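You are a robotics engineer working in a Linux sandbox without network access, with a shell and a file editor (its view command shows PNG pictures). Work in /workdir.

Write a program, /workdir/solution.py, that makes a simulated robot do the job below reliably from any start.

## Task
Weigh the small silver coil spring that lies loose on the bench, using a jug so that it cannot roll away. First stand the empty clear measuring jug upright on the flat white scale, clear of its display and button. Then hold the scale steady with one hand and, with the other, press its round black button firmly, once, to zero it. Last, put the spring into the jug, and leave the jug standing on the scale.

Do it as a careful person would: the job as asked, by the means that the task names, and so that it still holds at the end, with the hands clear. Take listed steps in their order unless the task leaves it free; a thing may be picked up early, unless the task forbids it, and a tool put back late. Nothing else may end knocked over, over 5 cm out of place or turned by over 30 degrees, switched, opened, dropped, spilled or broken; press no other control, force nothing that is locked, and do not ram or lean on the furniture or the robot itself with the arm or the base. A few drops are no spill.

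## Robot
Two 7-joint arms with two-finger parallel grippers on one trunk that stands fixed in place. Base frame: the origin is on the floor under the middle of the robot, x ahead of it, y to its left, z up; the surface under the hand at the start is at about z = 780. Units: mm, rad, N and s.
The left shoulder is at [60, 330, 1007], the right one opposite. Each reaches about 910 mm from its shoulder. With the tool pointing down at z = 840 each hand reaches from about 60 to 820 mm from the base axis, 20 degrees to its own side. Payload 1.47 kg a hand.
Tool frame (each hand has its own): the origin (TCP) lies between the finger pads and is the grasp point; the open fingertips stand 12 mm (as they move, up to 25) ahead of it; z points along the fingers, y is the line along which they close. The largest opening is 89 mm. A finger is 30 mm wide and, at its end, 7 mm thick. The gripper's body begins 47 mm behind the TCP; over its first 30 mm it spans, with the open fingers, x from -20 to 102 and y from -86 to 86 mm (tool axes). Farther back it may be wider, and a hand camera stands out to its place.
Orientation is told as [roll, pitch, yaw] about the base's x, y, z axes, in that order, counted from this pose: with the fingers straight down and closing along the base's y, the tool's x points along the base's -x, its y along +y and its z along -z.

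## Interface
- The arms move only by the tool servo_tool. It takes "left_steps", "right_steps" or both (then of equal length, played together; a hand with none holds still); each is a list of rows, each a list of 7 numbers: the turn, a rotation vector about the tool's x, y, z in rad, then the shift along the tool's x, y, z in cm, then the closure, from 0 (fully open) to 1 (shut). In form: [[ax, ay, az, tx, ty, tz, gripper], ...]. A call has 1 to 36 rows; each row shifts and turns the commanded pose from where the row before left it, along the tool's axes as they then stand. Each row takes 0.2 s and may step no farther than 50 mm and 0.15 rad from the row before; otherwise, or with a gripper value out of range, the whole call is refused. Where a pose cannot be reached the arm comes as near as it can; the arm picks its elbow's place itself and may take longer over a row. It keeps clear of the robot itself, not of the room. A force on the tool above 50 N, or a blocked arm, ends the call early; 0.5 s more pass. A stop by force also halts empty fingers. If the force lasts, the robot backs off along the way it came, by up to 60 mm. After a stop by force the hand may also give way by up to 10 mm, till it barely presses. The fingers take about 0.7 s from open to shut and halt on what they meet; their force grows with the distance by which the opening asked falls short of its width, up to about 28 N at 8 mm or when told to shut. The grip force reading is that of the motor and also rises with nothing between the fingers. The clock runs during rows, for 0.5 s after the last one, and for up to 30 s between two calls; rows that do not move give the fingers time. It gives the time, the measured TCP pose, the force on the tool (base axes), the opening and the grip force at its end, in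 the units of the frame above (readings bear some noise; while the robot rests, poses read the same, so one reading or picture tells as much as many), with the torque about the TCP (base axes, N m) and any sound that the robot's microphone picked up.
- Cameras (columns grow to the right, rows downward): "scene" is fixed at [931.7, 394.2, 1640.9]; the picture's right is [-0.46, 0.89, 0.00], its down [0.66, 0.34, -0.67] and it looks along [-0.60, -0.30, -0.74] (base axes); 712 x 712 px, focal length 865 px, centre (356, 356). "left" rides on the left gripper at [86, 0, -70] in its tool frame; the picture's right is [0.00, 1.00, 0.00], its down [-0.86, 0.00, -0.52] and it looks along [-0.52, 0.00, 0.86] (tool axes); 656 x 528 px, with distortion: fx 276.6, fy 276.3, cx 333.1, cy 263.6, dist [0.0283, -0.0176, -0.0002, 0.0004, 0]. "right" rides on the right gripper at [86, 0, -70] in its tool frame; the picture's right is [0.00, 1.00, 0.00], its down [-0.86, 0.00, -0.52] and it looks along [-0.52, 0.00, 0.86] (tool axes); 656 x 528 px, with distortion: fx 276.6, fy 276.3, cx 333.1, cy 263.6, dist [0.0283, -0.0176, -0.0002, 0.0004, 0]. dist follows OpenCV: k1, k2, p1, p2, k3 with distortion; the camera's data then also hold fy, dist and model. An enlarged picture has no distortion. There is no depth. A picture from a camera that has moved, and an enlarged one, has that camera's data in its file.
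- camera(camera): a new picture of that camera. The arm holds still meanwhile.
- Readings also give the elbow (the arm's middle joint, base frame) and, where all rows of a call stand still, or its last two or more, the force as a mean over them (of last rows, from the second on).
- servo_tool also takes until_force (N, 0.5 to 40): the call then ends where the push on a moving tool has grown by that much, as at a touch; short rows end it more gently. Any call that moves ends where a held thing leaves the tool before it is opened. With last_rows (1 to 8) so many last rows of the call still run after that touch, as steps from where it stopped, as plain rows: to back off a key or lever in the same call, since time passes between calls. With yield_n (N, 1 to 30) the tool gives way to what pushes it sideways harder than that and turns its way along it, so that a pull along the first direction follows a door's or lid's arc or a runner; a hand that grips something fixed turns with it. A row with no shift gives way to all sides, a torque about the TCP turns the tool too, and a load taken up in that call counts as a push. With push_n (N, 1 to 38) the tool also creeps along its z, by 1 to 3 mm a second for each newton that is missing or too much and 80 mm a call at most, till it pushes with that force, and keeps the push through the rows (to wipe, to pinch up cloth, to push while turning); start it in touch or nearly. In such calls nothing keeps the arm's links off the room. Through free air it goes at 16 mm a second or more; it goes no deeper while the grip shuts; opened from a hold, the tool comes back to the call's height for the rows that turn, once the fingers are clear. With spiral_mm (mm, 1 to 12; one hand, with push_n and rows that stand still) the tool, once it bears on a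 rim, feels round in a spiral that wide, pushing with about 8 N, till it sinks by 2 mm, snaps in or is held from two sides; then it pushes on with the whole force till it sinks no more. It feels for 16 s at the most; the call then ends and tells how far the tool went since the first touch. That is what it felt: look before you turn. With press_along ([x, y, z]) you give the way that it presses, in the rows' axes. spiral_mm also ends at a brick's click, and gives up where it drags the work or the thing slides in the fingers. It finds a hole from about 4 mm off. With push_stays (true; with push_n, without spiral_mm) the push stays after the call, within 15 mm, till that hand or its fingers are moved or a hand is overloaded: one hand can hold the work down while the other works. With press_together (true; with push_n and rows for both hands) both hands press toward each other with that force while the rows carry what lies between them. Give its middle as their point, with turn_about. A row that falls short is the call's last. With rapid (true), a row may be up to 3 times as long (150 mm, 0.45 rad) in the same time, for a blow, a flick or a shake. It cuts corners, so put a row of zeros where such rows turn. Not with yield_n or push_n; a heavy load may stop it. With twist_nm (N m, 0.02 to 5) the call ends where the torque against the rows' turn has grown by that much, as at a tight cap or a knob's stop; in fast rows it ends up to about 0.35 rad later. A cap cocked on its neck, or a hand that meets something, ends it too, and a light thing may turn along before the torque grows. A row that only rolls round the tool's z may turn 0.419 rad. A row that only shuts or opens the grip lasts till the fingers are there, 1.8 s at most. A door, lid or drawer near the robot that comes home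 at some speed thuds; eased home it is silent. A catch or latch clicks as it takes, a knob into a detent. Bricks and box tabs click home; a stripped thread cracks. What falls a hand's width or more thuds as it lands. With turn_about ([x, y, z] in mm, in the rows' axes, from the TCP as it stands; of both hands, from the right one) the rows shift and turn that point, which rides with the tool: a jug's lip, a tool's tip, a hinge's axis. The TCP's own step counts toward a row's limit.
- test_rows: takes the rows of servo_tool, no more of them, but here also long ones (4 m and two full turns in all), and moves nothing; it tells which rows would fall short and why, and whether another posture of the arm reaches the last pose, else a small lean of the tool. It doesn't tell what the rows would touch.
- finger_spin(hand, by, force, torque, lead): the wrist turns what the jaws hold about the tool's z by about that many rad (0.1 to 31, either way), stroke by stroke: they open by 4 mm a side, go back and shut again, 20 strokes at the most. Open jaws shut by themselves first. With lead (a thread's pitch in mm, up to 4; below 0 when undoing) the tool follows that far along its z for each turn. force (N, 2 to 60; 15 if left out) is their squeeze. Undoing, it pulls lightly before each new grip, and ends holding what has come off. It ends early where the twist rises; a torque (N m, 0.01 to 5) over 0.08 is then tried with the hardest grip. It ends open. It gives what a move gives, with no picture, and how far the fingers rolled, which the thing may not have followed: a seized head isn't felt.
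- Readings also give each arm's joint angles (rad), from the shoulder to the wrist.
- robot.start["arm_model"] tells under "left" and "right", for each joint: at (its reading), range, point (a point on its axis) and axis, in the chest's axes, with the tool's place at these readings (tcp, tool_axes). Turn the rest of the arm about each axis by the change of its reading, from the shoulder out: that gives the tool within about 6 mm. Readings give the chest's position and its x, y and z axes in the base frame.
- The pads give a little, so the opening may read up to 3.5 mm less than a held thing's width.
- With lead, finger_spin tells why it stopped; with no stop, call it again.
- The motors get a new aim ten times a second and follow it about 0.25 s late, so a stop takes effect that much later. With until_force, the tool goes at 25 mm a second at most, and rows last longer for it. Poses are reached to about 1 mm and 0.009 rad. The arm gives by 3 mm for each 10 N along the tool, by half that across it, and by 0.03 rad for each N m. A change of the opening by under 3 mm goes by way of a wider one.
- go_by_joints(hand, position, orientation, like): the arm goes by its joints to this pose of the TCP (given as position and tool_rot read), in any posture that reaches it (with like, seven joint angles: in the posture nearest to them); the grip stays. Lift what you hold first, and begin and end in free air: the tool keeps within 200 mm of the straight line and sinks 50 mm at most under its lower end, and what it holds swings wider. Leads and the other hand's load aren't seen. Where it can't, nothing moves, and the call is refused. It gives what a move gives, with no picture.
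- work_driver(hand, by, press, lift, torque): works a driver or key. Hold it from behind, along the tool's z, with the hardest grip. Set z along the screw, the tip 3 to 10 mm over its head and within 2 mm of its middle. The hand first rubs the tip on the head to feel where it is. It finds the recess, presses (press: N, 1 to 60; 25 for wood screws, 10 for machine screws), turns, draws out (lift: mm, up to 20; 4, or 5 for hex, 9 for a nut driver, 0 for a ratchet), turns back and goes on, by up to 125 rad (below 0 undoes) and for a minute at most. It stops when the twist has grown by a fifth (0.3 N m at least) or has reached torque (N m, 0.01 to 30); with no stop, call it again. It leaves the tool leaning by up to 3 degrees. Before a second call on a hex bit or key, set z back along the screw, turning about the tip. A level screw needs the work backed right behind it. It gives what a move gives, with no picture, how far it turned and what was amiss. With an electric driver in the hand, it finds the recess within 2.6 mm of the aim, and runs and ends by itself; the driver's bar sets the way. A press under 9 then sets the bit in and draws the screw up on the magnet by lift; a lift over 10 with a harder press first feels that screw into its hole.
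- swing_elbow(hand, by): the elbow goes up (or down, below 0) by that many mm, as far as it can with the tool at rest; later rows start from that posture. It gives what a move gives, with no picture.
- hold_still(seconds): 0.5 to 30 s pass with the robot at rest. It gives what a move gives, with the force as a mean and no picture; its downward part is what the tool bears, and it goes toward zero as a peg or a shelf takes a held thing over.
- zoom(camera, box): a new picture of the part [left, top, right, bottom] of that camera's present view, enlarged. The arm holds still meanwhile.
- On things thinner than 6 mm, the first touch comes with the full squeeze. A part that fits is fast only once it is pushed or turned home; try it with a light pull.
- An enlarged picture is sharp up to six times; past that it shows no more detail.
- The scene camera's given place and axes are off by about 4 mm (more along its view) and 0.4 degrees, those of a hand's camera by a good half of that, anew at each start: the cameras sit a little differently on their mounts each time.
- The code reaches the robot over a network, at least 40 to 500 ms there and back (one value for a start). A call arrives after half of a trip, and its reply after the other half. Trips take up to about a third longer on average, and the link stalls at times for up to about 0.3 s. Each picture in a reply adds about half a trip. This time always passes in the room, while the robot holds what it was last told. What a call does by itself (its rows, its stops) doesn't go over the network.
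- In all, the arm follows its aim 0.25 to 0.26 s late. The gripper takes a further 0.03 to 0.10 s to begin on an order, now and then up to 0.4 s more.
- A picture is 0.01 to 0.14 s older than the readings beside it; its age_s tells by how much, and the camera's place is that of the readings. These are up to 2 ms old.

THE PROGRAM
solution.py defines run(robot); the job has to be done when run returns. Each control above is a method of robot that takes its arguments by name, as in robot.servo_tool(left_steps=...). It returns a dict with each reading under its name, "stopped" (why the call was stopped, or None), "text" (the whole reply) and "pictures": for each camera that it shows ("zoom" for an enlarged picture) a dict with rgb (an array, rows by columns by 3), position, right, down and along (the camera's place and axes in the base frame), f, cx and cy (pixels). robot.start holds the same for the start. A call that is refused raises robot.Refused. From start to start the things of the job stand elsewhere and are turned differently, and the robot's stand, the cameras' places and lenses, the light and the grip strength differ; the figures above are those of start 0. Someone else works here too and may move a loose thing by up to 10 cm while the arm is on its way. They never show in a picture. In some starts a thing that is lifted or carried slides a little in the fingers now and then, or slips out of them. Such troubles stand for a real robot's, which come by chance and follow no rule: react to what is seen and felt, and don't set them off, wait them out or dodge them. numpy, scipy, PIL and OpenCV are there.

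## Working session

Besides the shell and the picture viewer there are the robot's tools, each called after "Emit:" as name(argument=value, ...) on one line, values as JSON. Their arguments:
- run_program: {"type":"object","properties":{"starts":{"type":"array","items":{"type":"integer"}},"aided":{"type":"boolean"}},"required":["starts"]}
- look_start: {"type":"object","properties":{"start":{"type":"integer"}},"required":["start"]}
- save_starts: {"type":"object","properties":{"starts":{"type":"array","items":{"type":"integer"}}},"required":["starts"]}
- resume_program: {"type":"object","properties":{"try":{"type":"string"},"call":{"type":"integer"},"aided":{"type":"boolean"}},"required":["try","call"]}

Start 0 reads:
time: 0.0
left_position: [335.1, 202.6, 1236.4]
left_tool_rot: [0.0, 0.0, 0.0]
left_contact_force: [0.2, 0.4, 0.3]
left_moment: [-0.01, 0.04, -0.03]
left_opening: 88.6
left_grip_force: 0.1
left_joint angles: [0.855, -0.438, -0.262, 1.646, -0.117, 1.92, -2.564]
left_elbow: [19.4, 401.1, 1294.5]
right_position: [377.1, -103.8, 1228.6]
right_tool_rot: [-0.002, 0.0, 0.0]
right_contact_force: [0.1, -0.2, 0.2]
right_moment: [0.02, -0.02, -0.02]
right_opening: 88.8
right_grip_force: 0.0
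right_joint angles: [0.703, -0.154, -0.07, 1.438, -0.012, 1.857, -2.51]
right_elbow: [67.6, -327.4, 1304.3]
chest position: [0.0, -0.0, 1007.0]
chest axes: [[1.0, -0.0002, 0.0], [0.0002, 1.0, 0.0], [0.0, 0.0, 1.0]]
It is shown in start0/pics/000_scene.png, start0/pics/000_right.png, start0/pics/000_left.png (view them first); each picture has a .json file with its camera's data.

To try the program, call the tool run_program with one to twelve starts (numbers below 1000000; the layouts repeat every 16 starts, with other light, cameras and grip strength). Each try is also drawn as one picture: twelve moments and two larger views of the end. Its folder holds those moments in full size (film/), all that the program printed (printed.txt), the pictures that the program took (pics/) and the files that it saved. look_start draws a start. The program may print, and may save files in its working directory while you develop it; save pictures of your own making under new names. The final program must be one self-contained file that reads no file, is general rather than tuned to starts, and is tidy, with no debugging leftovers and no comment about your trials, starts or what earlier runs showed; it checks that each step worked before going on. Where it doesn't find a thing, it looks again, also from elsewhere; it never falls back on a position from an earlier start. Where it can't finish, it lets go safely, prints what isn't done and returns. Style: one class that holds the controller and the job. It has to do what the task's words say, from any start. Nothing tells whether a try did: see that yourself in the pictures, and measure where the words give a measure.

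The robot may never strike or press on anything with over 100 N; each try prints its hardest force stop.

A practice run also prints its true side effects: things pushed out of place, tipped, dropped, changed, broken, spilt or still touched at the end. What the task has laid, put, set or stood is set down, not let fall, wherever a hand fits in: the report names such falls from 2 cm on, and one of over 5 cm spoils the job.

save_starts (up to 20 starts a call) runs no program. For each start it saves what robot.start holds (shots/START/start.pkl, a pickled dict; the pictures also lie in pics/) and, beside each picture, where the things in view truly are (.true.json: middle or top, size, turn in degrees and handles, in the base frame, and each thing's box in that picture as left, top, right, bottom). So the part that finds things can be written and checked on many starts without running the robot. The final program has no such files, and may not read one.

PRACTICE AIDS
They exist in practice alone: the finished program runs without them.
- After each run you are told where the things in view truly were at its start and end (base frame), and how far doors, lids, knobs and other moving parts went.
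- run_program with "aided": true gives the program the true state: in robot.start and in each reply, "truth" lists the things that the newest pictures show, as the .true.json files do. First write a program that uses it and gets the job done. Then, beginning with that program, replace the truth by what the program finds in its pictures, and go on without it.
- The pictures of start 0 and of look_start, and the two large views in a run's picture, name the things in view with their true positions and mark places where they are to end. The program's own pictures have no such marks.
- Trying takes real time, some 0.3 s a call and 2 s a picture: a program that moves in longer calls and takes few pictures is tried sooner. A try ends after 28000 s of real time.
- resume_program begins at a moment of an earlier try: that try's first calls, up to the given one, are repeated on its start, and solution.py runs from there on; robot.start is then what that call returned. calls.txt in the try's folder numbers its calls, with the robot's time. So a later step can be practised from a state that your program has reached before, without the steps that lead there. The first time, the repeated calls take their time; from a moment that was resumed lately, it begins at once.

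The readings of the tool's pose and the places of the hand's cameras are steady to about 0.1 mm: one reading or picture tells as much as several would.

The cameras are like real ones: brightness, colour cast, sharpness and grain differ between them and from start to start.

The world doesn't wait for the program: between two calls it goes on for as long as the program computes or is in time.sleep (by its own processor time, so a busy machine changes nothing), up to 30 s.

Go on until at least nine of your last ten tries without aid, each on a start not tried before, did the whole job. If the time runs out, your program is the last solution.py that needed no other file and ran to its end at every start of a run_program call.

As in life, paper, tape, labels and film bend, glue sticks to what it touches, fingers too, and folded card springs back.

```bash
cd /workdir; ls -laR . | head -50; cat start0/pics/*.json; nproc; python3 -V; pip list 2>/dev/null
```

```text
.:
total 16
drwxr-xr-x  4 agent agent 4096 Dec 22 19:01 .
drwxr-xr-x 22 root  root  4096 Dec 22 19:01 ..
drwxr-xr-x  2 agent agent 4096 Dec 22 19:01 pics
drwxr-xr-x  3 agent agent 4096 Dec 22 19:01 start0

./pics:
total 8
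drwxr-xr-x 2 agent agent 4096 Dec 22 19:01 .
drwxr-xr-x 4 agent agent 4096 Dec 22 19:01 ..

./start0:
total 12
drwxr-xr-x 3 agent agent 4096 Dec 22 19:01 .
drwxr-xr-x 4 agent agent 4096 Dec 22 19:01 ..
drwxr-xr-x 2 agent agent 4096 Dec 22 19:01 pics

./start0/pics:
total 1484
drwxr-xr-x 2 agent agent   4096 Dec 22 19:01 .
drwxr-xr-x 3 agent agent   4096 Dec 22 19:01 ..
-rw-r--r-- 1 agent agent    273 Jan  1  1970 000_left.json
-rw-r--r-- 1 agent agent 408155 Jan  1  1970 000_left.png
-rw-r--r-- 1 agent agent    273 Jan  1  1970 000_right.json
-rw-r--r-- 1 agent agent 402965 Jan  1  1970 000_right.png
-rw-r--r-- 1 agent agent    193 Jan  1  1970 000_scene.json
-rw-r--r-- 1 agent agent 682871 Jan  1  1970 000_scene.png
{"position": [250.6, 203.6, 1306.9], "right": [-0.0008, 1.0, 0.0016], "down": [0.8556, -0.0001, 0.5177], "along": [0.5177, 0.0017, -0.8556], "f": 276.6, "cx": 333.1, "cy": 263.6, "fy": 276.3, "dist": [0.0283, -0.0176, -0.0002, 0.0004, 0], "model": "radial", "age_s": 0.038}{"position": [291.7, -102.9, 1298.5], "right": [-0.0004, 1.0, 0.0003], "down": [0.8553, 0.0002, 0.5181], "along": [0.5181, 0.0005, -0.8553], "f": 276.6, "cx": 333.1, "cy": 263.6, "fy": 276.3, "dist": [0.0283, -0.0176, -0.0002, 0.0004, 0], "model": "radial", "age_s": 0.024}{"position": [931.7, 394.2, 1640.9], "right": [-0.455, 0.8905, 0.0], "down": [0.662, 0.3383, -0.6688], "along": [-0.5955, -0.3043, -0.7435], "f": 865.4, "cx": 356.0, "cy": 356.0, "age_s": 0.07}2
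Python 3.13.15
```

View /workdir/start0/pics/000_scene.png

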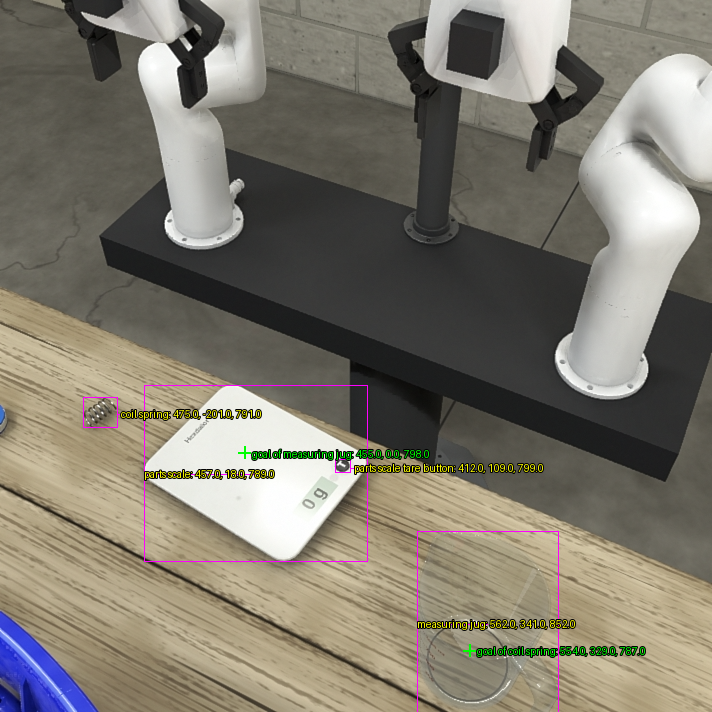

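View /workdir/start0/pics/000_right.png

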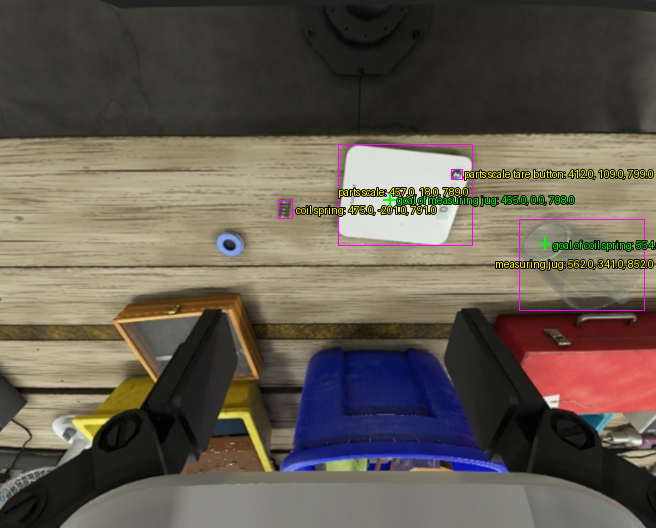

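View /workdir/start0/pics/000_left.png

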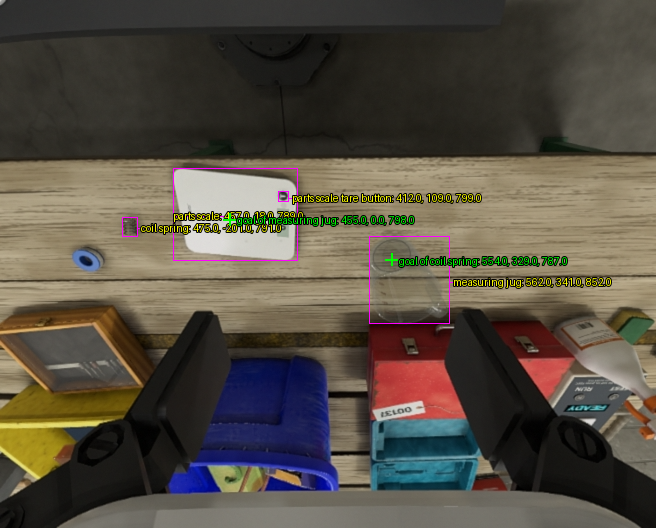

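Emit:
save_starts(starts=[0,1,2,3,4,5,6,7,8,9,10,11,12,13,14,15,16,17,18,19])

```text
shots/0: start.pkl, pics/000_scene.true.json, pics/000_right.true.json, pics/000_left.true.json
shots/1: start.pkl, pics/000_scene.true.json, pics/000_right.true.json, pics/000_left.true.json
shots/2: start.pkl, pics/000_scene.true.json, pics/000_right.true.json, pics/000_left.true.json
shots/3: start.pkl, pics/000_scene.true.json, pics/000_right.true.json, pics/000_left.true.json
shots/4: start.pkl, pics/000_scene.true.json, pics/000_right.true.json, pics/000_left.true.json
shots/5: start.pkl, pics/000_scene.true.json, pics/000_right.true.json, pics/000_left.true.json
shots/6: start.pkl, pics/000_scene.true.json, pics/000_right.true.json, pics/000_left.true.json
shots/7: start.pkl, pics/000_scene.true.json, pics/000_right.true.json, pics/000_left.true.json
shots/8: start.pkl, pics/000_scene.true.json, pics/000_right.true.json, pics/000_left.true.json
shots/9: start.pkl, pics/000_scene.true.json, pics/000_right.true.json, pics/000_left.true.json
shots/10: start.pkl, pics/000_scene.true.json, pics/000_right.true.json, pics/000_left.true.json
shots/11: start.pkl, pics/000_scene.true.json, pics/000_right.true.json, pics/000_left.true.json
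shots/12: start.pkl, pics/000_scene.true.json, pics/000_right.true.json, pics/000_left.true.json
shots/13: start.pkl, pics/000_scene.true.json, pics/000_right.true.json, pics/000_left.true.json
shots/14: start.pkl, pics/000_scene.true.json, pics/000_right.true.json, pics/000_left.true.json
shots/15: start.pkl, pics/000_scene.true.json, pics/000_right.true.json, pics/000_left.true.json
shots/16: start.pkl, pics/000_scene.true.json, pics/000_right.true.json, pics/000_left.true.json
shots/17: start.pkl, pics/000_scene.true.json, pics/000_right.true.json, pics/000_left.true.json
shots/18: start.pkl, pics/000_scene.true.json, pics/000_right.true.json, pics/000_left.true.json
shots/19: start.pkl, pics/000_scene.true.json, pics/000_right.true.json, pics/000_left.true.json
```

```bash
cd /workdir; ls shots/0 shots/0/pics; cat shots/0/pics/000_scene.true.json; echo; cat shots/0/pics/000_left.true.json; python3 -c "
import pickle
d=pickle.load(open('shots/0/start.pkl','rb'))
for k,v in d.items():
    if k=='pictures':
        for c,p in v.items(): print(c,{a:(b if a!='rgb' else b.shape) for a,b in p.items()})
    else: print(k,repr(v))
"; python3 -c "
import cv2,scipy,numpy;print(cv2.__version__,scipy.__version__,numpy.__version__)"; python3 -c "import torch"; python3 -c "import sklearn"; python3 -c "import matplotlib"; free -g; which gcc g++
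```

```text
shots/0:
pics
start.pkl

shots/0/pics:
000_left.json
000_left.png
000_left.true.json
000_right.json
000_right.png
000_right.true.json
000_scene.json
000_scene.png
000_scene.true.json
{"time_s": 0.0, "things": [{"name": "measuring jug", "centre": [562.0, 341.0, 852.0], "size": [173.0, 120.0, 145.0], "yaw": 57.0, "tilt": 0, "foot_top_z": [780.0, 925.0], "handles": [[605.0, 409.0, 860.0]], "box": [417, 531, 558, 712]}, {"name": "parts scale pan", "top": [455.0, 0.0, 798.0], "size": [146.0, 140.0], "yaw": 174.0}, {"name": "parts scale", "centre": [457.0, 18.0, 789.0], "size": [170.0, 220.0, 18.0], "yaw": 174.0, "tilt": 0, "foot_top_z": [780.0, 798.0], "box": [144, 385, 367, 561]}, {"name": "parts scale tare button", "centre": [412.0, 109.0, 799.0], "handles": [[412.0, 109.0, 801.0]], "moves": "slides", "axis": [0.0, 0.0, -1.0], "now": -0.0, "shut_open": [0.0, 2.0], "box": [335, 459, 350, 472]}, {"name": "coil spring", "centre": [475.0, -201.0, 791.0], "size": [36.0, 22.0, 22.0], "yaw": -14.0, "tilt": 17, "foot_top_z": [776.0, 805.0], "box": [83, 397, 117, 427]}]}
{"time_s": 0.0, "things": [{"name": "measuring jug", "centre": [562.0, 341.0, 852.0], "size": [173.0, 120.0, 145.0], "yaw": 57.0, "tilt": 0, "foot_top_z": [780.0, 925.0], "handles": [[605.0, 409.0, 860.0]], "box": [369, 236, 449, 323]}, {"name": "parts scale pan", "top": [455.0, 0.0, 798.0], "size": [146.0, 140.0], "yaw": 174.0}, {"name": "parts scale", "centre": [457.0, 18.0, 789.0], "size": [170.0, 220.0, 18.0], "yaw": 174.0, "tilt": 0, "foot_top_z": [780.0, 798.0], "box": [173, 168, 297, 260]}, {"name": "parts scale tare button", "centre": [412.0, 109.0, 799.0], "handles": [[412.0, 109.0, 801.0]], "moves": "slides", "axis": [0.0, 0.0, -1.0], "now": -0.0, "shut_open": [0.0, 2.0], "box": [278, 191, 288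, 201]}, {"name": "coil spring", "centre": [475.0, -201.0, 791.0], "size": [36.0, 22.0, 22.0], "yaw": -14.0, "tilt": 17, "foot_top_z": [776.0, 805.0], "box": [122, 217, 137, 236]}]}stopped None
text 'time: 0.0\nleft_position: [335.1, 202.6, 1236.4]\nleft_tool_rot: [0.0, 0.0, 0.0]\nleft_contact_force: [0.2, 0.4, 0.3]\nleft_moment: [-0.01, 0.04, -0.03]\nleft_opening: 88.6\nleft_grip_force: 0.1\nleft_joint angles: [0.855, -0.438, -0.262, 1.646, -0.117, 1.92, -2.564]\nleft_elbow: [19.4, 401.1, 1294.5]\nright_position: [377.1, -103.8, 1228.6]\nright_tool_rot: [-0.002, 0.0, 0.0]\nright_contact_force: [0.1, -0.2, 0.2]\nright_moment: [0.02, -0.02, -0.02]\nright_opening: 88.8\nright_grip_force: 0.0\nright_joint angles: [0.703, -0.154, -0.07, 1.438, -0.012, 1.857, -2.51]\nright_elbow: [67.6, -327.4, 1304.3]\nchest position: [0.0, -0.0, 1007.0]\nchest axes: [[1.0, -0.0002, 0.0], [0.0002, 1.0, 0.0], [0.0, 0.0, 1.0]]'
time 0.0
left_position [335.1, 202.6, 1236.4]
left_tool_rot [0.0, 0.0, 0.0]
left_contact_force [0.2, 0.4, 0.3]
left_moment [-0.01, 0.04, -0.03]
left_opening 88.6
left_grip_force 0.1
left_joint angles [0.855, -0.438, -0.262, 1.646, -0.117, 1.92, -2.564]
left_elbow [19.4, 401.1, 1294.5]
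right_position [377.1, -103.8, 1228.6]
right_tool_rot [-0.002, 0.0, 0.0]
right_contact_force [0.1, -0.2, 0.2]
right_moment [0.02, -0.02, -0.02]
right_opening 88.8
right_grip_force 0.0
right_joint angles [0.703, -0.154, -0.07, 1.438, -0.012, 1.857, -2.51]
right_elbow [67.6, -327.4, 1304.3]
chest position [0.0, -0.0, 1007.0]
chest axes [[1.0, -0.0002, 0.0], [0.0002, 1.0, 0.0], [0.0, 0.0, 1.0]]
scene {'position': array([ 931.7,  394.2, 1640.9]), 'right': array([-0.455 ,  0.8905,  0.    ]), 'down': array([ 0.662 ,  0.3383, -0.6688]), 'along': array([-0.5955, -0.3043, -0.7435]), 'f': 865.4, 'cx': 356.0, 'cy': 356.0, 'age_s': 0.07, 'rgb': (712, 712, 3)}
right {'position': array([ 291.7, -102.9, 1298.5]), 'right': array([-4.e-04,  1.e+00,  3.e-04]), 'down': array([8.553e-01, 2.000e-04, 5.181e-01]), 'along': array([ 5.181e-01,  5.000e-04, -8.553e-01]), 'f': 276.6, 'cx': 333.1, 'cy': 263.6, 'fy': 276.3, 'dist': array([ 0.0283, -0.0176, -0.0002,  0.0004,  0.    ]), 'model': 'radial', 'age_s': 0.024, 'rgb': (528, 656, 3)}
left {'position': array([ 250.6,  203.6, 1306.9]), 'right': array([-8.0e-04,  1.0e+00,  1.6e-03]), 'down': array([ 8.556e-01, -1.000e-04,  5.177e-01]), 'along': array([ 0.5177,  0.0017, -0.8556]), 'f': 276.6, 'cx': 333.1, 'cy': 263.6, 'fy': 276.3, 'dist': array([ 0.0283, -0.0176, -0.0002,  0.0004,  0.    ]), 'model': 'radial', 'age_s': 0.038, 'rgb': (528, 656, 3)}
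arm_model {'left': {'at': [0.85504, -0.4386, -0.26093, 1.64567, -0.11694, 1.91916, -2.56406], 'range': [[-3.05433, 3.05433], [-2.02458, 2.05949], [-3.05433, 3.05433], [-0.05236, 3.15905], [-3.05433, 3.05433], [-1.65806, 3.10669], [-3.05433, 3.05433]], 'point': [[60.0, 330.0, 0.0], [60.0, 330.0, 0.0], [-21.6, 423.9, 265.3], [18.7, 398.1, 286.8], [271.3, 244.2, 476.1], [271.3, 244.2, 476.1], [335.0, 202.7, 379.1]], 'axis': [[0.0, 0.0, -1.0], [0.7546, 0.6562, 0.0], [0.2786, -0.3204, -0.9054], [0.5757, 0.8103, -0.1096], [-0.7874, 0.5133, -0.3413], [0.5461, 0.8377, 0.0001], [0.0, -0.0001, 1.0]], 'slides': [False, False, False, False, False, False, False], 'tcp': [335.0, 202.7, 229.3], 'tool_axes': [[-1.0, 0.0002, 0.0], [0.0002, 1.0, 0.0001], [0.0, 0.0001, -1.0]]}, 'right': {'at': [0.70337, -0.15429, -0.07016, 1.43885, -0.01257, 1.85668, -2.51066], 'range': [[-3.05433, 3.05433], [-2.02458, 2.05949], [-3.05433, 3.05433], [-0.05236, 3.15905], [-3.05433, 3.05433], [-1.65806, 3.10669], [-3.05433, 3.05433]], 'point': [[60.0, -330.0, 0.0], [60.0, -330.0, 0.0], [25.7, -359.1, 289.5], [67.5, -328.5, 297.6], [315.7, -148.2, 468.5], [315.7, -148.2, 468.5], [377.2, -103.5, 371.5]], 'axis': [[0.0, 0.0, 1.0], [-0.6469, 0.7626, 0.0], [-0.1172, -0.0994, 0.9881], [-0.5924, 0.8056, 0.0108], [0.7747, 0.5659, 0.2819], [-0.5896, 0.8077, -0.0013], [0.0007, -0.001, -1.0]], 'slides': [False, False, False, False, False, False, False], 'tcp': [377.3, -103.7, 221.7], 'tool_axes': [[-1.0, 0.0005, -0.0007], [0.0005, 1.0, -0.001], [0.0007, -0.001, -1.0]]}}
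4.12.0 1.16.1 2.3.5
               total        used        free      shared  buff/cache   available
Mem:               3           0           3           0           0           3
Swap:              0           0           0Traceback (most recent call last):
  File "<string>", line 1, in <module>
    import torch
ModuleNotFoundError: No module named 'torch'
Traceback (most recent call last):
  File "<string>", line 1, in <module>
    import sklearn
ModuleNotFoundError: No module named 'sklearn'
Traceback (most recent call last):
  File "<string>", line 1, in <module>
    import matplotlib
ModuleNotFoundError: No module named 'matplotlib'
which: no gcc in (/usr/local/sbin:/usr/local/bin:/usr/sbin:/usr/bin:/sbin:/bin)
which: no g++ in (/usr/local/sbin:/usr/local/bin:/usr/sbin:/usr/bin:/sbin:/bin)
```

```bash
cd /workdir; cat > mont.py <<'E'
import cv2,numpy as np,sys
def mont(ims,cols,out=None):
    h=max(i.shape[0] for i in ims);w=max(i.shape[1] for i in ims)
    rows=(len(ims)+cols-1)//cols
    M=np.zeros((rows*h,cols*w,3),np.uint8)
    for k,i in enumerate(ims):
        if i.ndim==2:i=cv2.cvtColor(i,cv2.COLOR_GRAY2BGR)
        M[k//cols*h:k//cols*h+i.shape[0],k%cols*w:k%cols*w+i.shape[1]]=i
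    if out:cv2.imwrite(out,M)
    return M
E
python3 -c "
from mont import *
for c in ['scene','left','right']:
    ims=[cv2.resize(cv2.imread(f'shots/{s}/pics/000_{c}.png'),None,fx=.7,fy=.7,interpolation=cv2.INTER_AREA) for s in range(16)]
    mont(ims,4,f'pics/m_{c}.png')
"
```

```text
(no output)
```

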